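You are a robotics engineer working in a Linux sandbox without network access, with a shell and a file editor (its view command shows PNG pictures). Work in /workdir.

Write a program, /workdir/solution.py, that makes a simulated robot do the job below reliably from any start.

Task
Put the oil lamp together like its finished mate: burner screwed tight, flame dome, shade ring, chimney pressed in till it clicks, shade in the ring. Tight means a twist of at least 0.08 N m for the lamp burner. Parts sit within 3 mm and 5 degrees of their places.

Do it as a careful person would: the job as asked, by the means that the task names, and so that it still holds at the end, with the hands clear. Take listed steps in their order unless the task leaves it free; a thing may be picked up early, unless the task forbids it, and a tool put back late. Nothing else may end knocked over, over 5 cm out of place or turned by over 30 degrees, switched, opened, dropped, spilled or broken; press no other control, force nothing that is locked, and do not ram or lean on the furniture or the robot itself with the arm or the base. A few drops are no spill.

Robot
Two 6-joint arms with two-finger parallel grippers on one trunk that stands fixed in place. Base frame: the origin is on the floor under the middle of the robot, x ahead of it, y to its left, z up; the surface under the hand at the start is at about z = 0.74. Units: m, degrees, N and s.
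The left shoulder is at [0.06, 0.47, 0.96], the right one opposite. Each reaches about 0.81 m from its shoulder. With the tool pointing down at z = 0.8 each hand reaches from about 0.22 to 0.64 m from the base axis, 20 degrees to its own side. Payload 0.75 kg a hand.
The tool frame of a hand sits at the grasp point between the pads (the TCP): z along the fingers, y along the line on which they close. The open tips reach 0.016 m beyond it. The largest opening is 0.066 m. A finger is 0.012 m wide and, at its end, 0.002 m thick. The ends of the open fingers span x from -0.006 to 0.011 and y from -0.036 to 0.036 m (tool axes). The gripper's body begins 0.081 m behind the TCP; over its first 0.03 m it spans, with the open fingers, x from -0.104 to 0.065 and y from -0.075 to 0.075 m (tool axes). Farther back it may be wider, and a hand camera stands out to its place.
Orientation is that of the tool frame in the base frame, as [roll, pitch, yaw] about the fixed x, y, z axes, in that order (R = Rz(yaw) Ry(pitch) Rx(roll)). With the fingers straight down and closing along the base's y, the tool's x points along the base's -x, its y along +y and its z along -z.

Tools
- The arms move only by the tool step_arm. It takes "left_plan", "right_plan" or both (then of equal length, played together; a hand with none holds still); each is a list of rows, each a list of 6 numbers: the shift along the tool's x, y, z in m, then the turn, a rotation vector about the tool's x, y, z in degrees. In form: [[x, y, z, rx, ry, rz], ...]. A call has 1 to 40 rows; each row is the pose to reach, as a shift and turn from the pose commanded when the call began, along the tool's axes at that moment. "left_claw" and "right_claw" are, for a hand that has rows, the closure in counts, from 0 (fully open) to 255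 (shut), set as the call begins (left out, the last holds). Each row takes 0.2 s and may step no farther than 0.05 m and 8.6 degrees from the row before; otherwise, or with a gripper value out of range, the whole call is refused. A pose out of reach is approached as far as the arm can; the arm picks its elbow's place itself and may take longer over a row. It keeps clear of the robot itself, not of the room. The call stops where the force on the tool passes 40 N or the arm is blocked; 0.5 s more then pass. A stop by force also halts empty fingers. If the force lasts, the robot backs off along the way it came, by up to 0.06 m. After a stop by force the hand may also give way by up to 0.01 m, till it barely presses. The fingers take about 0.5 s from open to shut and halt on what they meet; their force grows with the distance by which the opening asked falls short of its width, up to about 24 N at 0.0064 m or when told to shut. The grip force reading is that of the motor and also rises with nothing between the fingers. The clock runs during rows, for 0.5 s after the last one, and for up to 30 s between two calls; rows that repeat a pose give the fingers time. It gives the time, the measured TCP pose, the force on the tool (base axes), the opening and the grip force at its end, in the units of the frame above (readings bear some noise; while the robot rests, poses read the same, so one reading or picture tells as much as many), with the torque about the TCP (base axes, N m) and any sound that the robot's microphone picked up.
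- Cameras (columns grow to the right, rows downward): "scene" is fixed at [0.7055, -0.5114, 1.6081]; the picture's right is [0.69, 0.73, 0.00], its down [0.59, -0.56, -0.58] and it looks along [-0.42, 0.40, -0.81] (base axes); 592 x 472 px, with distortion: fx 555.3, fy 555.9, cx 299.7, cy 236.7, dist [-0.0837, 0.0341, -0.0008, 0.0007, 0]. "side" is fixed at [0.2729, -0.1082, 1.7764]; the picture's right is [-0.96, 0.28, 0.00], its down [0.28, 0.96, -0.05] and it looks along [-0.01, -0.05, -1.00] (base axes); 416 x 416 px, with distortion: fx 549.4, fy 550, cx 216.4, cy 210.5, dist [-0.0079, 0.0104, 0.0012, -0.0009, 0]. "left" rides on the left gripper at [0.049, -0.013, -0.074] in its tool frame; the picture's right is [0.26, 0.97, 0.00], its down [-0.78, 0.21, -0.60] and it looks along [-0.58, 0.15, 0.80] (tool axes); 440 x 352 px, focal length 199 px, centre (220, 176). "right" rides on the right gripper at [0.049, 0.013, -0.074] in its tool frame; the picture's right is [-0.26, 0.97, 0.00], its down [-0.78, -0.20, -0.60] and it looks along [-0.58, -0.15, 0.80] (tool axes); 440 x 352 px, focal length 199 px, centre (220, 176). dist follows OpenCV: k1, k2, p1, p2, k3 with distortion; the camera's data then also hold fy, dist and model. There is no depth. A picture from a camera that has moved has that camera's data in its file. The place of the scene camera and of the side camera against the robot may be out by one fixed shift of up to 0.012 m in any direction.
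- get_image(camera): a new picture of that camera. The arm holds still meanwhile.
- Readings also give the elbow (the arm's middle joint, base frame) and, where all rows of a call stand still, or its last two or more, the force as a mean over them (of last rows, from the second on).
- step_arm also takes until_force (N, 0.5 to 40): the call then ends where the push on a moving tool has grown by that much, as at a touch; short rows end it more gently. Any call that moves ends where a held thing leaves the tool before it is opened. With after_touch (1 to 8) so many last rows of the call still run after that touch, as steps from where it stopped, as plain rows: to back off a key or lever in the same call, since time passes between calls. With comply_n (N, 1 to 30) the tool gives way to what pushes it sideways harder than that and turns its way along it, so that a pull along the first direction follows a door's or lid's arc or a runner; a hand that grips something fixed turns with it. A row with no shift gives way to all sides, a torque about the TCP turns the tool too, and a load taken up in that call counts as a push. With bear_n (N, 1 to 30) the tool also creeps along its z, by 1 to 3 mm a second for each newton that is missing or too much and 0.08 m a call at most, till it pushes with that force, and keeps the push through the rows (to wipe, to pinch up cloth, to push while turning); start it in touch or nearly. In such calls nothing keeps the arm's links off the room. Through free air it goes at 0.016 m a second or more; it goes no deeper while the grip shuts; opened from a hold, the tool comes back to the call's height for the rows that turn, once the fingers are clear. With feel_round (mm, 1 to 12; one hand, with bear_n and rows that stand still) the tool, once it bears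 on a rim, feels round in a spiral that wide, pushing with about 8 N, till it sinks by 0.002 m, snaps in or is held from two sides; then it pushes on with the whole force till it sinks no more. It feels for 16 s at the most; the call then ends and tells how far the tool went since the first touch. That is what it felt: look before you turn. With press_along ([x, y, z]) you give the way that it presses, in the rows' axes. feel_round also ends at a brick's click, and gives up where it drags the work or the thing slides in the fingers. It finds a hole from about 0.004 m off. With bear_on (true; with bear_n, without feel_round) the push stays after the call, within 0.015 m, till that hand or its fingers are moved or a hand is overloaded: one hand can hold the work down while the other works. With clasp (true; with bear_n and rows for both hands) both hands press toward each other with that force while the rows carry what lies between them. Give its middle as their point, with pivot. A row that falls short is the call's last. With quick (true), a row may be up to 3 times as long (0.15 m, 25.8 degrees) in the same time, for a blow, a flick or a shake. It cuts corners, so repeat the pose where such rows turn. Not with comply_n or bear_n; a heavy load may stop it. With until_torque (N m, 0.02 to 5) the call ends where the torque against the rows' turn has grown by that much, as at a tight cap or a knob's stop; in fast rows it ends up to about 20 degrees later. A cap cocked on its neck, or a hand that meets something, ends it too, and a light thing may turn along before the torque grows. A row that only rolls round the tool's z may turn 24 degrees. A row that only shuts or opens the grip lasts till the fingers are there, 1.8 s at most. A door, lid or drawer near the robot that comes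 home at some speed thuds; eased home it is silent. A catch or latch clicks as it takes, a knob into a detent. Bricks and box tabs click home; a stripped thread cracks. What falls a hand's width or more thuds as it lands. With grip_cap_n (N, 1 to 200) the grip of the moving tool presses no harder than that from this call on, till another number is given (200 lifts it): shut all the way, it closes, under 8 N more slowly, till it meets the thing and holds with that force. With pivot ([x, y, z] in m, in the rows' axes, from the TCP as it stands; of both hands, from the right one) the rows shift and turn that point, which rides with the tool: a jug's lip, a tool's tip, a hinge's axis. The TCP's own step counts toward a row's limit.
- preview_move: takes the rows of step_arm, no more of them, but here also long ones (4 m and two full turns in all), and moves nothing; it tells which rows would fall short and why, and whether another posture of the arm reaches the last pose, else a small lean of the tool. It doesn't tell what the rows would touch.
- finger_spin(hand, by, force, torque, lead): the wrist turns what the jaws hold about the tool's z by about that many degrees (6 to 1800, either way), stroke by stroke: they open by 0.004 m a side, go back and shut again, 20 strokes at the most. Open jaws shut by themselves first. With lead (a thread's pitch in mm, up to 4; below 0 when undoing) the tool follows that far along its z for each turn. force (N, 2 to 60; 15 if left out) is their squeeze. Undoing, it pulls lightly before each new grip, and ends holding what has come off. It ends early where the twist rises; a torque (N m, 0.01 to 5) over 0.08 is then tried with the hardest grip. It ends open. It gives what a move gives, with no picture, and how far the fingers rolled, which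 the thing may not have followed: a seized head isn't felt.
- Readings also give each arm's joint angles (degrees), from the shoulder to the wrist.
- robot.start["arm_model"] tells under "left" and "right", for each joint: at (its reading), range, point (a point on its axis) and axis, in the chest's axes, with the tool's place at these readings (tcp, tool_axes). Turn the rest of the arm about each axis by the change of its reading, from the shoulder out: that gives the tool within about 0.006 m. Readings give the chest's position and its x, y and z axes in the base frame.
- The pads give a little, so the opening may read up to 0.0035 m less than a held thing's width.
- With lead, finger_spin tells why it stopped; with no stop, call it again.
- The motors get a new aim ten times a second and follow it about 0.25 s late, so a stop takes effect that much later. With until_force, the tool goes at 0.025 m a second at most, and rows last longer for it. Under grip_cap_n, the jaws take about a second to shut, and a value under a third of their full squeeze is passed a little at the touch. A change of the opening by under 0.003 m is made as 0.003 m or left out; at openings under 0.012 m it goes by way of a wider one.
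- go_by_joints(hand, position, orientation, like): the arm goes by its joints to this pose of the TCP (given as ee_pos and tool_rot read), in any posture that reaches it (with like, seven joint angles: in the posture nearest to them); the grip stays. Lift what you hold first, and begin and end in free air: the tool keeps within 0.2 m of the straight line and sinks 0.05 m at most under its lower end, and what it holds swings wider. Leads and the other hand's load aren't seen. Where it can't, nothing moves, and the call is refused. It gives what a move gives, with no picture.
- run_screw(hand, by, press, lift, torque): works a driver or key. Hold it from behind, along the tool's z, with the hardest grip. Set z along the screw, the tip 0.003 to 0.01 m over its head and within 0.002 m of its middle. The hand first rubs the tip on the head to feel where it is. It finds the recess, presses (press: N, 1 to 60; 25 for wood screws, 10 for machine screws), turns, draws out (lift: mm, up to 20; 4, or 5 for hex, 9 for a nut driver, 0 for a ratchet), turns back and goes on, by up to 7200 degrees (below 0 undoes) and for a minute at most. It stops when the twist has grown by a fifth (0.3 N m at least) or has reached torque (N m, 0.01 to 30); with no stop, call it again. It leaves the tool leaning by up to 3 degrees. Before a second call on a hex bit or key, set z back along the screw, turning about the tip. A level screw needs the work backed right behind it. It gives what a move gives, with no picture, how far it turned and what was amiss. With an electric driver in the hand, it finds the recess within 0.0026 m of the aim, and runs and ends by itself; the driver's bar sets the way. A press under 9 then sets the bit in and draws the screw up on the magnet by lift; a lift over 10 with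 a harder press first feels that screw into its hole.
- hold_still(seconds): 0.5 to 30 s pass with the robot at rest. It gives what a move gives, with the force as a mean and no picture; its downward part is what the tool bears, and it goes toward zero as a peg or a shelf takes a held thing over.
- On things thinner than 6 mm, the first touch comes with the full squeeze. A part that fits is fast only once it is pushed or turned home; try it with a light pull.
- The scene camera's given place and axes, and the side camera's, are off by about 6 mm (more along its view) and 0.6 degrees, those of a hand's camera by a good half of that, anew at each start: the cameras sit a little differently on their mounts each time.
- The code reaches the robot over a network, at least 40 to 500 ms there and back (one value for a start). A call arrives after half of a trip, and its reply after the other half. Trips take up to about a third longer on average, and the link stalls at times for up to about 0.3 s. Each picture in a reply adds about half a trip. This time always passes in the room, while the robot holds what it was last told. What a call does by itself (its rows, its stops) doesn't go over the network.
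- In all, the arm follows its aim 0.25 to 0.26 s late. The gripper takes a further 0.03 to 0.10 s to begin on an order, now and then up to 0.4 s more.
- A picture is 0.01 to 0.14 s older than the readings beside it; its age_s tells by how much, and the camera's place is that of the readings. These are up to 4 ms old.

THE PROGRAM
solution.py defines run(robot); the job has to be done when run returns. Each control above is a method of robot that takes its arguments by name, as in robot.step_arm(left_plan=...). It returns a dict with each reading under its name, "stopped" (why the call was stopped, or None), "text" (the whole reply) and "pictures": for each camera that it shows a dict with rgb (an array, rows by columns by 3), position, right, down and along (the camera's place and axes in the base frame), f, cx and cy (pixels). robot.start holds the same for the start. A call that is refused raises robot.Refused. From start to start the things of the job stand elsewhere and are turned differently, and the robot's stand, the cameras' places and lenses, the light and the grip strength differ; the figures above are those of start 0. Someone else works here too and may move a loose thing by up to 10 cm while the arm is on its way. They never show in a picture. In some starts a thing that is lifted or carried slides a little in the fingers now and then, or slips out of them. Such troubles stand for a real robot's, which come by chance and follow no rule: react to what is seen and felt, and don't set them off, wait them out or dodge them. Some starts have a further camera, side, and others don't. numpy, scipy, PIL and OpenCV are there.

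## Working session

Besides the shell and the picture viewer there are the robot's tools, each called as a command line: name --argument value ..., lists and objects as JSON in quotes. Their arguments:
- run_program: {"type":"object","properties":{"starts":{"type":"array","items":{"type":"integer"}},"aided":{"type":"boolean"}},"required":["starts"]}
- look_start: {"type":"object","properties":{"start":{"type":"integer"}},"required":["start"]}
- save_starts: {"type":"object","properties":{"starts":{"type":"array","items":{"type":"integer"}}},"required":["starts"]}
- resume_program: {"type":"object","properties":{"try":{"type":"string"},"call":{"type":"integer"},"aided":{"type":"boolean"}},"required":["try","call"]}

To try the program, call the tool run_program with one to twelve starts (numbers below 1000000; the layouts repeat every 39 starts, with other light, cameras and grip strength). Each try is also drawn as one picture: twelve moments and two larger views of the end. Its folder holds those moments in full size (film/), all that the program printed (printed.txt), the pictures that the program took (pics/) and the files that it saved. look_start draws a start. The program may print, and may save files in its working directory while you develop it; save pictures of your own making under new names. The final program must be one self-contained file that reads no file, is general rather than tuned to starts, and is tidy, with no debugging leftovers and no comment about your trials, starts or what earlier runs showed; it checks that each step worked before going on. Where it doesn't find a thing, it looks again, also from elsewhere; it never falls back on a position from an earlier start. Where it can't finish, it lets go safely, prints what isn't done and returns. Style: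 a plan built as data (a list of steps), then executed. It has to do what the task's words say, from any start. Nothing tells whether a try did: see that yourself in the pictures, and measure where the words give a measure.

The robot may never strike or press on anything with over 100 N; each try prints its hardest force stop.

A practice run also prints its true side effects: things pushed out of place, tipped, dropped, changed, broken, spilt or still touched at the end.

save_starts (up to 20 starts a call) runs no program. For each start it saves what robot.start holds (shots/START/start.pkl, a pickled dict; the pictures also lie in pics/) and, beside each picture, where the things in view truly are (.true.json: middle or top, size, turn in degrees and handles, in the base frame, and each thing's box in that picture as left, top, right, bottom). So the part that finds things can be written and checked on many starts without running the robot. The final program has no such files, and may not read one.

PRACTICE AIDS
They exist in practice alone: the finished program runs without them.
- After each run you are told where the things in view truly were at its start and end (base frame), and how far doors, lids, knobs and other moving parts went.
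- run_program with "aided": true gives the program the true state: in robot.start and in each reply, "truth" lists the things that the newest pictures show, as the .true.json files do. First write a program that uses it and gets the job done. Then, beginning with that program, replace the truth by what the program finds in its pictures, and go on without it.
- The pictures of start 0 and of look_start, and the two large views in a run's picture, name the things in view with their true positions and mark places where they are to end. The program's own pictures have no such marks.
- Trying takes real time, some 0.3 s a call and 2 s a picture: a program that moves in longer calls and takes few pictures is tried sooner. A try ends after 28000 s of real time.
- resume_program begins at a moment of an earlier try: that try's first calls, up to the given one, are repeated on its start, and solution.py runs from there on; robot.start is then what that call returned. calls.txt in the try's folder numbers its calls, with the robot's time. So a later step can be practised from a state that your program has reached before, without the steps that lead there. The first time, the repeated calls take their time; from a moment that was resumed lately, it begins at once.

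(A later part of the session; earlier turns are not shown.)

```bash
cd /workdir; cat src/s1_base.py src/s4_arm.py
```

```text
"""Puts an oil lamp together: burner, flame dome, shade ring, chimney and shade.

The parts are solids of revolution whose outlines are fitted in the pictures. One Kalman filter
holds their poses together with the errors of the arms and cameras, so that every picture also
calibrates the robot. PLAN, at the end of the file, lists the steps; run() works through it.
Lengths are in m and angles in degrees, but for twists (rad) and the drawn profiles (mm).
"""
import copy
import itertools
from contextlib import suppress
from dataclasses import dataclass, replace

import cv2
import numpy as np
from scipy.spatial.transform import Rotation

TABLE = 0.74
HANDS = ('left', 'right')
X, Y, Z = np.eye(3)
norm = np.linalg.norm


# ---------------------------------------------------------------- geometry

def unit(v):
    return v / np.maximum(norm(v, axis=-1, keepdims=True), 1e-12)


def ramp(x, low, high):
    return np.clip((x - low) / (high - low), 0, 1)


def spin(axis, degrees):
    return cv2.Rodrigues(axis * np.radians(degrees))[0]


def angle(a, b):
    return np.degrees(np.arccos(np.clip(unit(a) @ unit(b), -1, 1)))


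def pose(place=(0, 0, 0), axes=None):
    frame = np.eye(4)
    frame[:3, 3] = place
    if axes is not None:
        frame[:3, :3] = axes
    return frame


def inverse(frame):
    return pose(-frame[:3, 3] @ frame[:3, :3], frame[:3, :3].T)


def carry(frame, points):
    return np.asarray(points) @ frame[:3, :3].T + frame[:3, 3]


def shifted(frame, by):
    return pose(frame[:3, 3] + by, frame[:3, :3])


def nudged(frame, twist):
    """The frame shifted by twist[:3] and turned about its own origin by twist[3:]."""
    return pose(frame[:3, 3] + twist[:3], cv2.Rodrigues(twist[3:])[0] @ frame[:3, :3])


def change(a, b):
    """The twist that nudges frame a onto frame b."""
    turn = Rotation.from_matrix(b[:3, :3] @ a[:3, :3].T).as_rotvec()
    return np.concatenate([b[:3, 3] - a[:3, 3], turn])


def spread(mm, degrees):
    """The covariance of a twist with these standard deviations."""
    sigma = np.concatenate([np.ones(3) * mm / 1000, np.ones(3) * np.radians(degrees)])
    return np.diag(sigma ** 2)


# ---------------------------------------------------------------- the arms' build

SHOULDER = {'left': np.array([0.06, 0.47, 0.96]), 'right': np.array([0.06, -0.47, 0.96])}
MIRROR = {'left': -1, 'right': 1}
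UPPER_ARM, FOREARM, WRIST_TO_TCP = np.array([0.05955, 0, 0.3]), 0.3, 0.1997
JOINT_LOW = np.array([-40, -95, 16, -165, -100, -168])
JOINT_HIGH = np.array([125, 68.5, 172, 165, 121, 168])
ROBOT_FRONT, ROBOT_TOP = 0.175, 0.845
OPEN = 0.066
FINGERTIP = np.array([0.004, 0, 0.016])
# Cuts through a finger: z, least x, most x, outer face (mm from the pad).
FINGER = np.array([[16, -0.8, 8.8, 2.7], [-20, -13.4, 16.3, 17.5], [-45, -20, 23, 29],
                   [-75, -20, 23, 28]]) / 1000


def chain(hand, q):
    """The elbow, the wrist and the tool's frame at joint angles q."""
    side = MIRROR[hand]
    axes = spin(Z, side * q[0]) @ spin(Y, q[1])
    elbow = SHOULDER[hand] + axes @ UPPER_ARM
    axes = axes @ spin(Y, q[2] - 90)
    wrist = elbow + axes[:, 0] * FOREARM
    axes = axes @ spin(X, side * q[3]) @ spin(Y, q[4]) @ spin(X, side * q[5]) @ spin(Y, 90)
    return elbow, wrist, pose(wrist + axes[:, 2] * WRIST_TO_TCP, axes)


def forward(hand, q):
    return chain(hand, q)[2]


def postures(hand, tool):
    """The joint angles, for both ways of the wrist, that put the tool at this frame."""
    side, upper = MIRROR[hand], norm(UPPER_ARM)
    wrist = tool[:3, 3] - tool[:3, 2] * WRIST_TO_TCP - SHOULDER[hand]
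    far = norm(wrist)
    if not 0.05 < far < upper + FOREARM:
        return []
    swing, rise, crook, lean, bend = np.degrees([
        np.arctan2(wrist[1], wrist[0]), np.arcsin(wrist[2] / far),
        np.arctan2(UPPER_ARM[0], UPPER_ARM[2]),
        np.arccos((upper ** 2 + far ** 2 - FOREARM ** 2) / (2 * upper * far)),
        np.arccos((upper ** 2 + FOREARM ** 2 - far ** 2) / (2 * upper * FOREARM))])
    q2, q3 = 90 - rise - lean - crook, 180 - bend + crook
    m = (spin(Z, swing) @ spin(Y, q2 + q3 - 90)).T @ tool[:3, :3] @ spin(Y, -90)
    found = []
    for way in (1, -1):
        q4, q5, q6 = np.degrees([np.arctan2(way * m[1, 0], -way * m[2, 0]),
                                 way * np.arccos(np.clip(m[0, 0], -1, 1)),
                                 np.arctan2(way * m[0, 1], way * m[0, 2])])
        found.append(np.array([side * swing, q2, q3, side * q4, q5, side * q6]))
    return found


def posture_near(hand, tool, near):
    found = [near + (q - near + 180) % 360 - 180 for q in postures(hand, tool)]
    return min(found, key=lambda q: norm(q - near), default=None)


def leeway(q):
    """How many degrees a posture keeps from the joints' ends and from a straight wrist."""
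    return min((q - JOINT_LOW).min(), (JOINT_HIGH - q).min(), abs(q[4]) - 14)


def box_points(x, y, z, step=0.016):
    ticks = [np.linspace(a, b, int((b - a) / step) + 2) for a, b in (x, y, z)]
    points = np.stack(np.meshgrid(*ticks), -1).reshape(-1, 3)
    return points[((points == points.min(0)) | (points == points.max(0))).any(1)]


GRIPPER_BOXES = [((-0.03, 0.035), (-0.075, 0.075), (-0.125, -0.078)),
                 ((0.03, 0.085), (-0.036, 0.036), (-0.125, -0.06)),
                 ((-0.104, -0.03), (-0.03, 0.03), (-0.135, -0.085)),
                 ((-0.036, 0.036), (-0.036, 0.036), (-0.235, -0.125))]
GRIPPER = np.vstack([box_points(*box) for box in GRIPPER_BOXES])


def finger_cuts(gap, heights):
    """The corners of both fingers at these heights along the tool: [finger, cut, corner, xyz]."""
    low, high, outer = (np.interp(-heights, -FINGER[:, 0], FINGER[:, k]) for k in (1, 2, 3))
    corners = np.stack([np.stack([x, gap / 2 + y * outer, heights], -1)
                        for x in (low, high) for y in (0, 1)], 1)
    return np.stack([corners, corners * [1, -1, 1]])


# ---------------------------------------------------------------- moving

PARKED = np.array([0.0, -42, 132, 0, 85, 0])
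CLUTTER_TOP = TABLE + 0.04
STIFFNESS = np.array([43, 265, 227, 10.4, 37, 10.4])
SLOW_END = (0.01, 0.006, 0.003, 0.0015, 0.0005, 0)


def clearance(points, obstacles, floor):
    """How far points keep from the floor, the robot's stand and the obstacles, up to 0.06 m."""
    least = min(points[:, 2].min() - floor, np.maximum(*(points[:, ::2] - [ROBOT_FRONT, ROBOT_TOP]).T).min(), 0.06)
    for shape, back in obstacles:
        local = carry(back, points)
        local = local[norm(local - shape.middle, axis=1) < shape.size + max(least, 0)]
        if len(local):
            least = min(least, shape.distance(local).min())
    return least


def room_at(hand, q, obstacles, gap, load=(), floor=TABLE, grazing=False):
    """The clearance of an arm and its load in a true posture; grazing fingers need only stay above the floor."""
    elbow, wrist, tool = chain(hand, q)
    body = np.vstack([carry(tool, GRIPPER), np.linspace(elbow, wrist, 8)])
    fingers = np.vstack([finger_cuts(gap, np.linspace(0.016, -0.075, 11)).reshape(-1, 3), *load])
    fingers = carry(tool, fingers)
    below = 0 if grazing and fingers[:, 2].min() > floor else floor
    return min(clearance(body, obstacles, floor), clearance(fingers, obstacles, below))


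class Trouble(Exception):
    """A step did not go as it should; it may be tried again."""


class Arms:
    """Moves the arms to true poses, making up for the joints' friction, and takes the pictures."""

    def __init__(self, robot):
        self.robot, self.world = robot, World()
        self.cameras = [camera for camera in ('scene', 'side') if camera in robot.start['pictures']]
        self.read(robot.start)
        self.command = dict(self.world.joints)
        self.in_step, self.sounds = dict.fromkeys(HANDS, False), ''
        self.learnt = {hand: np.zeros((2, 6)) for hand in HANDS}
        self.lag = {hand: np.zeros(6) for hand in HANDS}

    def read(self, reply):
        self.reply = reply
        for hand in HANDS:
            q = np.delete(reply[f'{hand}_joint angles'], 2)
            axes = Rotation.from_euler('xyz', reply[f'{hand}_tool_rot'], degrees=True).as_matrix()
            fine = posture_near(hand, pose(reply[f'{hand}_ee_pos'], axes), q)
            self.world.joints[hand] = q if fine is None or abs(fine - q).max() > 0.3 else (q + fine) / 2
            self.world.gap[hand] = reply[f'{hand}_finger_gap']

    def call(self, control, **arguments):
        self.read(getattr(self.robot, control)(**arguments))
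        self.sounds += str(self.reply.get('heard') or '')
        return self.reply

    def heard_click(self):
        return 'click' in self.sounds or 'snap' in self.sounds

    def feel(self, hand):
        """Makes sure that the fingers still have their part."""
        name, world = self.held(hand), self.world
        if name and not HOLDS[name].gaps[0] < world.gap[hand] < HOLDS[name].gaps[1]:
            world.lay(name, world.frame(name), ON_TABLE)
            world.lost.add(name)
            raise Trouble(f'the {name} is not between the fingers')

    def picture(self, camera):
        return self.world.view(camera, self.robot.get_image(camera=camera)['pictures'][camera])

    def held(self, hand):
        return next((name for name, body in self.world.bodies.items() if body.parent == hand), None)

    # The joints stop short of their command, by more where they lift the arm.

    def lags(self, hand, q):
        """Reading less command for each joint, after it has gone down (row 0) or up (row 1) in angle."""
        out = norm(np.mean([chain(hand, q)[1], forward(hand, q)[:3, 3]], 0)[:2] - SHOULDER[hand][:2])
        usual = [[0.15, 4.0 * out, 0.9, 0.2, 0.22, 0.2], [-0.15, 0.28, 0.12, -0.2, -0.22, -0.2]]
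        return usual + self.learnt[hand]

    def resume(self, hand):
        """After a stop, the robot commands the pose that the arm has got to."""
        self.lag[hand] = np.zeros(6)
        self.command[hand] = self.world.joints[hand]
        self.in_step[hand] = False

    def send(self, hand, commands, **options):
        """Plays commanded postures as rows; returns why the robot stopped, if it did."""
        frames = [forward(hand, self.command[hand])]
        for q in commands:
            twist = change(frames[-1], forward(hand, q))
            roll = norm(twist[:3]) < 1e-6 and norm(np.cross(twist[3:], frames[-1][:3, 2])) < 1e-6
            count = int(max(norm(twist[:3]) / 0.045, np.degrees(norm(twist[3:])) / (22 if roll else 8))) + 1
            frames += [nudged(frames[-1], twist * k / count) for k in range(1, count + 1)]
        self.command[hand] = commands[-1]
        for first in range(0, len(frames) - 1, 40):
            rows = [change(np.eye(4), inverse(frames[first]) @ frame) for frame in frames[first + 1:first + 41]]
            plan = [[*map(float, row[:3]), *map(float, np.degrees(row[3:]))] for row in rows]
            reply = self.call('step_arm', **{f'{hand}_plan': plan}, **options)
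            self.in_step[hand] &= 'out of reach' not in reply['text']
            if reply['stopped']:
                self.resume(hand)
                break
        self.feel(hand)
        return reply['stopped']

    def follow(self, hand, path, learn=False):
        """Goes through true postures, each joint commanded ahead by its lag; may learn from what it misses."""
        commands, last = [], self.world.joints[hand]
        moved = np.zeros(6, int)
        for q in path:
            q = q - self.world.offsets(hand, q - self.world.offsets(hand, q))
            going = abs(q - last) > 0.04
            moved = np.where(going, np.sign(q - last), moved).astype(int)
            self.lag[hand] = np.where(moved, self.lags(hand, q)[(moved + 1) // 2, range(6)], self.lag[hand])
            last = np.where(going, q, last)
            commands.append(np.where(moved, last - self.lag[hand], self.command[hand]))
        stop = self.send(hand, commands)
        if learn and not stop:
            miss = np.clip(self.world.joints[hand] - last, -0.6, 0.6)
            self.learnt[hand][(moved + 1) // 2, range(6)] += 0.2 * miss * abs(moved)
        return stop

    def line(self, hand, *goals, step=0.015):
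        """The true postures along straight lines from where the tool is, with a slow end."""
        start, path = self.world.frame(hand), [self.world.posture(hand)]
        for goal in goals:
            twist = change(start, goal)
            length = max(norm(twist[:3]), np.degrees(norm(twist[3:])) * step / 6, 1e-6)
            ending = [left for left in SLOW_END if left < 0.7 * length] if goal is goals[-1] else [0]
            for left in [*np.linspace(length, ending[0], int((length - ending[0]) / step) + 2)[1:-1], *ending]:
                q = posture_near(hand, nudged(start, twist * (1 - left / length)), path[-1])
                if q is None or leeway(q) < -6:
                    raise Trouble('a straight move leaves the reach of the arm')
                path.append(q)
            start = goal
        return path[1:]

    def free_move(self, hand, path, learn=True):
        """Follows a path through free air."""
        if not self.in_step[hand]:
            self.jump(hand, self.world.joints[hand] - self.lags(hand, self.world.joints[hand]).mean(0))
        stop = self.follow(hand, path, learn)
        if stop:
            raise Trouble(f'the {hand} arm was stopped: {stop}')

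    def slide(self, hand, *goals):
        self.free_move(hand, self.line(hand, *goals))

    def settle(self, hand, goal, point, within=0.0008, height=0.002):
        """Brings a point of the tool to its place in the goal, within so much sideways and in height.

        The shoulder and the elbow have the most play, so the tool always comes from above, and the
        last bit sideways is made up by the base and the wrist."""
        for slack in np.linspace(1, 3, 10):
            now = self.world.frame(hand)
            off, turn = carry(goal, point) - carry(now, point), change(now, goal)[3:]
            aside, askew = norm(off[:2]), np.degrees(norm(turn))
            if aside < within * slack and abs(off[2]) < height * slack ** 0.5 and askew < 1.5:
                return
            if off[2] < -0.005:
                self.slide(hand, shifted(goal, Z * min(height, 0.001)))
            elif off[2] > height or aside > 0.004 or askew > 1.5:
                self.slide(hand, shifted(goal, Z * 0.007), shifted(goal, Z * min(height, 0.001)))
            elif off[2] < -height:
                self.slide(hand, shifted(now, off * [1, 1, 0.8] if aside > within else Z * off[2] * 0.8))
            else:
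                self.trim(hand, point, off, turn)
        if norm(carry(goal, point) - carry(self.world.frame(hand), point)) > 0.005:
            raise Trouble(f'the {hand} arm does not get to its place')

    def trim(self, hand, point, off, turn):
        q, now = self.world.posture(hand), self.world.frame(hand) @ pose(point)
        weights = np.array([1, 1, 0.2, 0.04, 0.04, 0.02])
        slopes = np.array([change(now, forward(hand, q + e * 0.01) @ pose(point)) * 100 * weights
                           for e in np.eye(6)]).T
        wanted, options = np.concatenate([off, turn]) * weights, []
        for joints in ([0], [3], [4], [2], [0, 4], [3, 4], [0, 3], [0, 2]):
            steps = np.zeros(6)
            steps[joints] = np.linalg.lstsq(slopes[:, joints], wanted, rcond=None)[0]
            play = sum(norm(slopes[:, j]) ** 2 * (0.3 if j == 2 else 0.08) ** 2 for j in joints)
            options.append((norm(slopes @ steps - wanted) ** 2 + play + 1e-7 * norm(steps) ** 2, steps))
        steps = min(options, key=lambda option: option[0])[1]
        self.free_move(hand, [q + steps * share for share in (0.4, 0.7, 0.9, 1)])

    def jump(self, hand, q):
        """Goes by the joints to a read posture, where the robot allows it; that puts the command in step."""
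        goal = forward(hand, q)
        turned = Rotation.from_matrix(goal[:3, :3]).as_euler('xyz', degrees=True)
        try:
            reply = self.call('go_by_joints', hand=hand, position=goal[:3, 3].tolist(),
                              orientation=turned.tolist(), like=np.insert(q, 2, 0).tolist())
        except self.robot.Refused:
            return
        if reply['stopped']:
            self.resume(hand)
            raise Trouble(f"the {hand} arm was stopped: {reply['stopped']}")
        self.command[hand], self.lag[hand], self.in_step[hand] = q, self.world.joints[hand] - q, True
        self.feel(hand)

    def press(self, hand, force, point):
        """Commands each joint so far beyond its reading that a point of the tool pushes straight down."""
        q = self.world.joints[hand]
        heights = np.array([carry(forward(hand, q + e * 0.01), point)[2] for e in np.eye(6)])
        levers = (carry(forward(hand, q), point)[2] - heights) / np.radians(0.01)
        down, up = self.lags(hand, q)
        self.lag[hand] = down + (up - down) * ramp(levers, -0.03, 0.03)
        goal = q - self.lag[hand] + np.degrees(force * levers / STIFFNESS)
        return self.send(hand, np.linspace(self.command[hand], goal, 6)[1:])

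    def grip(self, hand, gap):
        counts = int(np.clip(round(255 * (1 - gap / OPEN)), 0, 255))
        self.call('step_arm', **{f'{hand}_plan': [[0] * 6] * 3, f'{hand}_claw': counts})
        if self.reply['stopped']:
            self.resume(hand)
        self.feel(hand)

    # Keeping clear of things.

    def load(self, hand):
        name = self.held(hand)
        return [carry(self.world.within(name, hand), self.world.bodies[name].shape.points())] if name else []

    def travel(self, hand, goal):
        """Goes to a true posture, lifting the arm from the shoulder as far as is needed to pass over things."""
        start, obstacles, load = self.world.posture(hand), self.world.obstacles(), self.load(hand)

        def room(q, floor=TABLE):
            return room_at(hand, q, obstacles, self.world.gap[hand], load, floor)

        def between(a, b):
            return list(np.linspace(a, b, int(max(abs(b - a) / [3, 3, 3, 7, 6, 7])) + 2)[1:])

        ends, options = [room(start), room(goal)], []
        for lifts in sorted(itertools.product((0, 6, 12, 20, 30, 45, 60), repeat=2), key=sum):
            a, b = (q - np.eye(6)[1] * min(lift, q[1] - JOINT_LOW[1]) for q, lift in zip((start, goal), lifts))
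            legs = between(start, a), between(a, b), between(b, goal)
            near = max(norm(forward(hand, q)[:2, 3] - forward(hand, a)[:2, 3]) for q in legs[1]) < 0.05
            wanted = min(0.03, 0.7 * min(ends)) if near else 0.035
            spare = min(min(room(q, TABLE if near else CLUTTER_TOP) for q in legs[1] + [a]) - wanted,
                        *(min(map(room, leg)) - min(0.015, 0.6 * end, end) for leg, end in zip(legs[::2], ends)))
            options.append((spare, legs))
            if spare >= 0:
                break
        spare, legs = max(options, key=lambda option: option[0])
        if spare < -0.012:
            raise Trouble('there is no clear way for the arm')
        path = [q for leg, a in zip(legs, (start, legs[0][-1], legs[1][-1])) if norm(leg[-1] - a) > 0.01 for q in leg]
        if path:
            self.free_move(hand, path, learn=False)

    def park(self, hand):
        if norm(self.world.posture(hand) - PARKED) > 12:
            self.travel(hand, PARKED)
```

```bash
cd /workdir; cat src/s5_plan.py
```

```text
# ---------------------------------------------------------------- choosing hands, grasps and places

@dataclass(frozen=True)
class Hold:
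    """How a part is handled."""
    height: float           # of the fingertips on its axis
    gaps: tuple             # the least and the most that the opening reads with the part in it
    opening: float          # of the fingers as they go round it
    leans: tuple = ()       # of the tool against its axis as it goes onto the lamp, the best first
    rises: tuple = ()       # above its seat, at which it is lined up with the lamp
    waist: float = 0.0      # where on its axis it is taken when it lies


HOLDS = {
    'font': Hold(0.088, (0.023, 0.034), 0.046),
    'burner': Hold(0.007, (0.035, 0.051), OPEN, (0,), (0.011,), 0.02),
    'dome': Hold(0.0125, (0.019, 0.029), 0.042, (20, 10, 30, 0, 40), (0.021,), 0.011),
    'ring': Hold(0.002, (0.044, 0.055), 0.062, (20, 10, 30, 0, 40), (0.025,)),
    'chimney': Hold(0.086, (0.02, 0.045), 0.041, (10, 20, 0, 30), (0.033, 0.018), 0.087),
    'shade': Hold(0.0605, (0.044, 0.056), OPEN, (20, 30, 10, 40, 0), (0.124, 0.016)),
}
PARTS = tuple(SEAT)
LEANS = (10, 20, 0, 30, 40, 50)
SLANTS = (30, 22, 38, 10, 0, -15, -30, -45, 48)
TURNS = range(0, 360, 15)
CLEAR_TURNS = {'ring': range(30, 360, 60), 'burner': [turn for turn in TURNS if (turn + 45) % 180 <= 90]}
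TOO_DEAR, DEAD_END = 2.0, 20


@dataclass
class Way:
    """A way to take or to put a part: the tool's frame in the part's, the part's frame, the posture above it."""
    cost: float = np.inf
    hand: str = None
    grasp: np.ndarray = None
    frame: np.ndarray = None
    posture: np.ndarray = None

    def plus(self, cost):
        return replace(self, cost=self.cost + cost)


def cheapest(ways):
    return min(ways, key=lambda way: way.cost, default=Way())


def upright_grasp(name, lean, turn):
    axes = spin(Z, turn) @ spin(Y, 180 - lean)
    return pose(Z * (HOLDS[name].height + 0.003 * np.sin(np.radians(lean))) - axes @ FINGERTIP, axes)


def lying_grasps(name, lean, roll=0):
    """The tool's two frames across a lying part, rolled about its axis from straight above."""
    both = (spin(Z, roll + 90 - 90 * way) @ spin(Y, 180 - way * lean) for way in (1, -1))
    return [pose(Z * HOLDS[name].waist - axes @ (FINGERTIP - Z * (0.004 if roll else 0.008)), axes) for axes in both]


def lean_of(grasp):
    """How far the tool leans against a part's axis: above zero with the camera on the lower side."""
    return np.degrees(np.arctan2(-grasp[2, 0], -grasp[2, 2]))


def turned(frame):
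    return [frame @ pose(axes=spin(Z, turn)) for turn in TURNS]


class Planner:
    """Weighs the ways in which the arms can take the parts and put them somewhere."""

    def __init__(self, world):
        self.world, self.outlooks = world, {}

    def best(self, hand, name, pairs, rise, obstacles, roll=0):
        """The best of these (frame, grasp) pairs to come down to from so far above, with the wrist near a roll."""
        now, options, best = self.world.posture(hand), [], Way()
        for frame, grasp in pairs:
            for first in postures(hand, shifted(frame @ grasp, Z * rise)):
                last = posture_near(hand, frame @ grasp, first) if leeway(first) > 0 else None
                if last is not None and leeway(last) > 0 and first[4] * last[4] > 0 and abs(last - first).max() < 45:
                    cost = 0.002 * (abs(first - now).max() + abs(first[5] - roll)) + 0.004 * abs(first[3])
                    cost += 0.3 * (first[4] < 0) + ramp(min(leeway(first), leeway(last)), 18, 0) ** 2
                    options.append((Way(cost, hand, grasp, frame, first), last))
        for way, last in sorted(options, key=lambda option: option[0].cost):
            if way.cost < best.cost:
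                room = min(room_at(hand, q, obstacles, HOLDS[name].opening, grazing=True)
                           for q in np.linspace(way.posture, last, 3))
                best = cheapest([best, way.plus(2 * ramp(room, 0.025, 0.004) ** 2 if room > 0.004 else np.inf)])
        return best

    def take(self, hand, name, frame, grasps):
        obstacles = self.world.obstacles(name, self.world.bodies[name].parent or name)
        return self.best(hand, name, [(frame, grasp) for grasp in grasps], 0.065, obstacles)

    def take_upright(self, hand, name, frame, lean):
        turns = CLEAR_TURNS[name] if name in self.world.turn_known else TURNS
        return self.take(hand, name, frame, [upright_grasp(name, lean, turn) for turn in turns])

    def takes(self, hand, name):
        """The ways in which a hand can take a part from where it is, the best first."""
        frame, tilt = self.world.frame(name), self.world.tilt(name)
        if tilt < 20:
            ways = [self.take_upright(hand, name, frame, lean).plus(0.15 * rank) for rank, lean in enumerate(LEANS)]
        else:
            ways = [self.take(hand, name, frame, [grasp]).plus(0.15 * rank + abs(roll) / 20)
                    for rank, slant in enumerate(SLANTS) for roll in (0, 15, -15, 28, -28, 40, -40)
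                    for grasp in lying_grasps(name, tilt - slant, roll)]
        return sorted((way for way in ways if way.cost < np.inf), key=lambda way: way.cost)

    def onto_lamp(self, hand, name, grasp, font):
        if not -12 < lean_of(grasp) < max(HOLDS[name].leans) + 12:
            return Way()
        return self.best(hand, name, [(seat, grasp) for seat in turned(font @ pose(Z * SEAT[name]))],
                         HOLDS[name].rises[0] + 0.025, self.world.obstacles(name, 'font'),
                         -150 * MIRROR[hand] if name == 'burner' else 0)

    def servers(self, name, font):
        """The cost of putting a part on the lamp, for each hand and lean with which it can be done."""
        costs = {(hand, lean): self.onto_lamp(hand, name, upright_grasp(name, lean, 0), font).cost + 0.2 * rank
                 for hand in HANDS for rank, lean in enumerate(HOLDS[name].leans)}
        return {key: cost for key, cost in costs.items() if cost < TOO_DEAR}

    def viewpoint(self, hand):
        """A posture in which a hand's camera sees the top of the lamp from the side."""
        axes = spin(Y, 155)
        tool = pose(-axes @ carry(MOUNT[hand], Z * 0.21), axes)
        tops = turned(self.world.frame('font') @ pose(Z * 0.13))
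        return self.best(hand, 'shade', [(top, tool) for top in tops], 0, self.world.obstacles())

    def workable(self, font):
        """Whether the lamp can be put together with the font at this frame, the wrist turning all round."""
        obstacles = self.world.obstacles('font', 'burner')
        tools = [seat @ upright_grasp('burner', 0, 0) for seat in turned(font @ pose(Z * SEAT['burner']))]
        return any(cost < 0.9 and all(room_at(hand, q, obstacles, OPEN) > 0.012
                                      for tool in tools for q in postures(hand, tool)[:1])
                   for (hand, _), cost in self.servers('burner', font).items()) and bool(self.servers('shade', font))

    def direct(self, name, frame, servers):
        """The best way to take a standing part such that the same hand can put it on the lamp."""
        best = Way()
        for (hand, lean), cost in sorted(servers.items(), key=lambda item: item[1]):
            if cost < best.cost and angle(frame[:3, 2], Z) < 20:
                best = cheapest([best, self.take_upright(hand, name, frame, lean).plus(cost)])
        return best

    def spots(self, hand, name, servers, shun):
        """Free spots for a part, well apart, each with its cost, the best first."""
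        world, options, spots = self.world, [], []
        others = [(world.middle(other), world.bodies[other].shape.size) for other in world.known()
                  if name not in (other, world.bodies[other].parent)]
        for spot in table_grid(0.02, (0.25, 0.58)):
            room = min((norm((at - spot)[:2]) - size for at, size in others), default=1) - SHAPES[name].radius
            far = {side: max(abs(norm((spot - SHOULDER[side])[:2]) - 0.42) - 0.05, 0) / 0.18 for side in HANDS}
            cost = 2 * ramp(room, 0.08, 0.02) ** 2 + ramp(spot[0], 0.32, 0.22) + norm((world.middle(name) - spot)[:2])
            cost += far[hand] ** 2 + min((far[side] ** 2 for side, _ in servers), default=0)
            if room > 0.02 and world.inland(spot) > -0.015 and (shun is None or norm((shun - spot)[:2]) > 0.16):
                options.append((cost + 0.4 * ramp(world.inland(spot), 0.05, -0.015) ** 2, spot))
        for cost, spot in sorted(options, key=lambda option: option[0]):
            if all(norm(spot - other) > (0.05 if name == 'font' else 0.035) for _, other in spots):
                spots.append((cost, spot))
        return spots[:14]

    def places(self, hand, name, shun=None):
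        """Free places from which a part can go on to the lamp, each as its cost and its frames, the best first."""
        servers, places = {} if name == 'font' else self.servers(name, self.world.frame('font')), []
        for (cost, spot), rest in itertools.product(self.spots(hand, name, servers, shun), RESTS[name]):
            frames = [resting(SHAPES[name], rest, spot, turn) for turn in TURNS]
            if rest[0]:
                grasps = lying_grasps(name, rest[0] - SLANTS[0])
                places.append((cost + 2.6, [f for f in frames if self.take(hand, name, f, grasps).cost < 0.7]))
            elif name != 'font':
                places.append((cost + min(self.direct(name, frames[0], servers).cost, DEAD_END), frames))
            elif len(places) < 5 and self.outlook(frames[0]) < np.inf:
                places.append((cost + self.outlook(frames[0]), frames))
        return sorted(places, key=lambda place: place[0])

    def onto_table(self, hand, name, grasp, places):
        best, obstacles = Way(), self.world.obstacles(name)
        for cost, frames in places:
            if cost < best.cost:
                way = self.best(hand, name, [(frame, grasp) for frame in frames], 0.04, obstacles)
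                best = cheapest([best, way.plus(cost)])
        return best

    def relay(self, name, shun=None):
        """The best way to take a part in order to set it down where it is handier."""
        best = Way()
        for hand in HANDS:
            takes = self.takes(hand, name)[:10]
            places = self.places(hand, name, shun) if takes else []
            for way in takes:
                if places and way.cost + places[0][0] < best.cost:
                    best = cheapest([best, way.plus(self.onto_table(hand, name, way.grasp, places).cost)])
        return best if best.cost < DEAD_END or name == 'font' else Way()

    def route(self, name):
        """The way to take a part, and whether it can go straight onto the lamp then."""
        way = self.direct(name, self.world.frame(name), self.servers(name, self.world.frame('font')))
        relay = self.relay(name) if way.cost > TOO_DEAR else Way()
        return (relay, False) if relay.cost < way.cost + 1 else (way, True)

    def blocker(self, name):
        """A loose part without which there would be a way for this one."""
        return next((other for other in PARTS[PARTS.index(name) + 1:] if other in self.world.known()
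                     and Planner(self.world.supposing(gone=[other])).route(name)[0].cost < np.inf), None)

    def outlook(self, font):
        """What it will cost to fetch the parts, with the lamp growing at this frame."""
        def cost(name):
            world = self.world.supposing(font, PARTS[:PARTS.index(name)])
            return min(Planner(world).route(name)[0].cost, DEAD_END) / 2

        key = tuple(font[:2, 3].round(3))
        if key not in self.outlooks:
            loose = [name for name in PARTS if name in self.world.known()]
            self.outlooks[key] = sum(map(cost, loose)) if self.workable(font) else np.inf
        return self.outlooks[key]

    def font_should_move(self):
        cost = self.outlook(self.world.frame('font'))
        return cost == np.inf or cost > 5 and self.relay('font').cost < cost
```

```bash
cd /workdir; sed -n 1,270p src/s6_job.py
```

```text
# ---------------------------------------------------------------- the job

LOOKOUTS = [PARKED + [turn, out, -out, 0, 0, 0] for turn, out in ((60, 10), (45, 35), (10, 30))]
PUSH = 0.005
SCREW_PUSH, TIGHT = 16, 0.1
OVER_WHEEL = 0.0145
TRIES = 7


class Job:
    """The skills of which the plan is made."""

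    def __init__(self, robot):
        self.arms = Arms(robot)
        self.world = self.arms.world
        self.planner = Planner(self.world)
        self.views = []

    # Looking.

    def look(self, *cameras):
        """Takes new pictures; returns the things seen in them, and those that weren't where they should be."""
        world, seen, missed, self.views = self.world, set(), set(), []
        for name, body in world.bodies.items():
            world.loosen(name, spread(0.3, 0.5) if body.parent in HANDS else 0 if body.parent else NUDGE / 900)
        for camera in cameras:
            self.views.append(self.arms.picture(camera))
            for name, found in world.observe(self.views[-1]).items():
                if found is not None:
                    (seen if found else missed).add(name)
        seen |= {world.bodies[name].parent for name in seen}
        return seen, missed - seen

    def watch(self, hand):
        """Looks from a hand, and seeks anew whatever has been moved; returns the things seen."""
        world, (seen, missed) = self.world, self.look(hand)
        views = self.views
        strays = {name for name in missed if world.bodies[name].parent is None} - {'mate'}
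        if strays:
            strays -= self.look(*self.arms.cameras)[0]
            self.views = views + self.views
        for name in strays:
            world.lost.add(name)
            if world.search(name, self.views) and world.track(views[0], name):
                seen.add(name)
            world.lost.discard(name)
        return seen

    def see(self, hand, name):
        if name not in self.watch(hand):
            if self.world.bodies[name].parent not in HANDS:
                self.world.lost.add(name)
            raise Trouble(f'the {name} is not where it was')

    def seek(self, name):
        """Looks for a thing in the latest pictures: on the table, and on the lamp if it was last there."""
        world = self.world
        near = (name in PARTS and name in world.bodies and 'font' in world.known()
                and norm((world.middle(name) - world.middle('font'))[:2]) < 0.06)
        return world.search(name, self.views) or near and world.search_lamp(name, self.views)

    def find(self, *names):
        """Seeks what is missing of these: with the fixed cameras, with the arms out of their way, from the hands."""
        arms, world = self.arms, self.world

        def missing():
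            return [name for name in ('mate', 'shade', 'font', *PARTS[:-1]) if name not in world.known()]

        free = [hand for hand in HANDS if not arms.held(hand)]
        stands = [(None, None)] + [(hand, q) for hand in free[::-1] for q in LOOKOUTS]
        for hand, q in stands:
            if not set(names) & set(missing()):
                break
            for other in free:
                arms.park(other) if other != hand else arms.travel(hand, q)
            self.look(*arms.cameras, *([hand] if hand else []))
            for name in missing():
                self.seek(name)
        return not set(names) & set(missing())

    def need(self, *names):
        if not self.find(*names):
            raise Trouble(f"could not find the {' or the '.join(set(names) - set(self.world.known()))}")

    # Taking and leaving.

    def approach(self, hand, posture):
        for other in HANDS:
            if other != hand:
                self.arms.park(other)
        self.arms.travel(hand, posture)

    def close_in(self, hand, name, grasp, rise, within, height):
        """Brings the open fingers to so far above a grasp, looking after each move."""
        world = self.world
        for _ in range(3):
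            before = world.middle(name)
            self.arms.settle(hand, shifted(world.frame(name) @ grasp, Z * rise), FINGERTIP, within, height)
            self.see(hand, name)
            if norm(world.middle(name) - before) > 0.012:
                raise Trouble(f'the {name} has been moved')
            off = carry(world.frame(name) @ grasp, FINGERTIP) + Z * rise - carry(world.frame(hand), FINGERTIP)
            if norm(off[:2]) < within + 0.0005 and abs(off[2]) < height + 0.0005:
                break

    def close(self, hand, name):
        """Shuts the fingers on a part, which centres it between them."""
        world = self.world
        self.arms.grip(hand, 0)
        held = world.within(name, hand)
        nearest = carry(held, Z * carry(inverse(held), FINGERTIP)[2])
        world.put(name, hand, shifted(held, -Y * nearest[1]), spread([1.5, 0.5, 1.5], [1.5, 3, 1.5]))
        self.arms.feel(hand)

    def grasp(self, name, way):
        """Takes hold of a part; False if a first look calls for another way."""
        arms, world, hand = self.arms, self.world, way.hand
        arms.grip(hand, HOLDS[name].opening)
        self.approach(hand, way.posture)
        self.see(hand, name)
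        if name in RODS and name not in world.turn_known and world.tilt(name) < 20:
            world.find_turn(self.views[0], name)
            return False
        twist = change(way.frame, world.frame(name))
        if norm(twist[:3]) > 0.015 or norm(twist[3:]) > 0.15:
            return False
        top = carry(world.frame(name), SHAPES[name].points())[:, 2].max()
        above = top - carry(world.frame(name) @ way.grasp, FINGERTIP)[2] + 0.008
        self.close_in(hand, name, way.grasp, min(above, 0.045), 0.0015, 0.003)
        self.close_in(hand, name, way.grasp, 0, 0.001, 0.0012)
        self.close(hand, name)
        self.watch(hand)
        return True

    def pick(self, name, way):
        on_table = self.world.bodies[name].parent is None
        if not self.grasp(name, way):
            return False
        self.lift(way.hand, 0.04 if on_table else None)
        self.watch(way.hand)
        return True

    def bring(self, hand, name, frame):
        """Moves a held part straight to a frame, or against what is in its way."""
        tool = frame @ inverse(self.world.within(name, hand))
        return self.arms.follow(hand, self.arms.line(hand, tool, step=0.006))

    def leave(self, hand, name, parent, rise=None):
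        """Opens the fingers, leaving their part on the table or on the lamp, and lifts them."""
        world = self.world
        self.press(hand, name, 0)
        if parent:
            world.mount(name)
        else:
            world.lay(name, world.frame(name), NUDGE / 2)
        self.arms.grip(hand, HOLDS[name].opening)
        self.lift(hand, rise)

    def lift(self, hand, rise=None, least=0.025):
        """Lifts a hand straight up: by so much, or till it and its load are above the things next to them."""
        arms, world, tool = self.arms, self.world, self.world.frame(hand)
        if rise is None:
            low = carry(tool, np.vstack([FINGERTIP, *arms.load(hand)]))[:, 2].min()
            tops = [carry(world.frame(name), world.bodies[name].shape.points())[:, 2].max() for name in world.known()
                    if name != arms.held(hand) and norm((world.middle(name) - tool[:3, 3])[:2]) < 0.06]
            rise = max(max(tops, default=TABLE) + 0.012 - low, least)
        for share in (1, 0.75, 0.5, 0.25):
            goal = shifted(tool, Z * rise * share)
            q = posture_near(hand, goal, world.posture(hand))
            if q is not None and leeway(q) > -5:
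                stop = arms.follow(hand, arms.line(hand, goal))
                if stop:
                    raise Trouble(f'the {hand} arm was stopped: {stop}')
                break

    def set_down(self, hand, name, shun=None):
        """Sets a held part down on a free place."""
        world, planner = self.world, self.planner
        way = planner.onto_table(hand, name, world.within(hand, name), planner.places(hand, name, shun))
        if way.cost == np.inf:
            raise Trouble(f'there is no place for the {name}')
        self.approach(hand, way.posture)
        self.watch(hand)
        if clearance(carry(way.frame, SHAPES[name].points()), world.obstacles(name), 0) < 0.01:
            raise Trouble(f'the place for the {name} has been taken')
        self.arms.slide(hand, shifted(way.frame, Z * 0.012) @ inverse(world.within(name, hand)))
        self.watch(hand)
        self.bring(hand, name, shifted(way.frame, -Z * 0.003))
        self.leave(hand, name, None)
        self.see(hand, name)

    def empty_hands(self):
        for hand in HANDS:
            if self.arms.held(hand):
                self.set_down(hand, self.arms.held(hand))

    def move(self, name, shun=None):
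        """Carries a part to a handier place."""
        for _ in range(4):
            way = self.planner.relay(name, shun)
            if way.cost == np.inf:
                break
            if self.pick(name, way):
                return self.set_down(way.hand, name, shun)
        raise Trouble(f'there is no way to move the {name}')

    def fetch(self, name):
        """Gets a part into a hand that can put it on the lamp, by way of other places if need be."""
        world, planner = self.world, self.planner
        for _ in range(9):
            self.need('font', name)
            hand = world.bodies[name].parent
            if hand in HANDS:
                way = planner.onto_lamp(hand, name, world.within(hand, name), world.frame('font'))
                if way.cost < np.inf:
                    return way
                self.set_down(hand, name)
                continue
            way, straight = planner.route(name)
            if way.cost == np.inf:
                blocker = planner.blocker(name)
                if not blocker:
                    break
                self.move(blocker, world.middle(blocker))
            elif self.pick(name, way) and not straight:
                self.set_down(way.hand, name)
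        raise Trouble(f'there is no way to take the {name}')

    # At the lamp.

    def aim(self, name, rise, aside=(0, 0)):
        """A held part's frame when it is upright so far above its seat."""
        part, seat = self.world.frame(name), self.world.frame('font') @ pose([*aside, SEAT[name] + rise])
        return pose(seat[:3, 3], cv2.Rodrigues(np.cross(part[:3, 2], seat[:3, 2]))[0] @ part[:3, :3])

    def misfit(self, name):
        """How far a part is off the lamp's axis, above its seat, and askew."""
        frame = self.world.within(name, 'font')
        return norm(frame[:2, 3]), frame[2, 3] - SEAT[name], angle(frame[:3, 2], Z)

    def sits(self, name, slack):
        """Whether a part is on the lamp, straight and at most so far above its seat."""
        self.need('font', name)
        aside, rise, askew = self.misfit(name)
        return self.world.bodies[name].parent == 'font' and aside < 0.0025 and -0.003 < rise < slack and askew < 4

    def take_seated(self, name):
        """Takes hold of a part where it sits on the lamp; returns the hand."""
        planner, font = self.planner, self.world.frame('font')
        if name == 'burner':
            way = cheapest(planner.onto_lamp(hand, name, upright_grasp(name, 0, 0), font) for hand in HANDS)
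        else:
            way = planner.direct(name, self.world.frame(name), planner.servers(name, font))
        if way.cost == np.inf:
            raise Trouble(f'there is no way to take the {name}')
        if name == 'burner':
            self.arms.grip(way.hand, OPEN)
            self.approach(way.hand, way.posture)
            self.regrip(way.hand)
        elif not self.grasp(name, way):
            raise Trouble(f'the {name} has been moved')
        return way.hand

    def align(self, hand, name, rise):
        world = self.world
        for _ in range(4):
            before, held = world.middle('font'), world.within(name, hand)
            self.arms.settle(hand, self.aim(name, rise) @ inverse(held), held[:3, 3])
```

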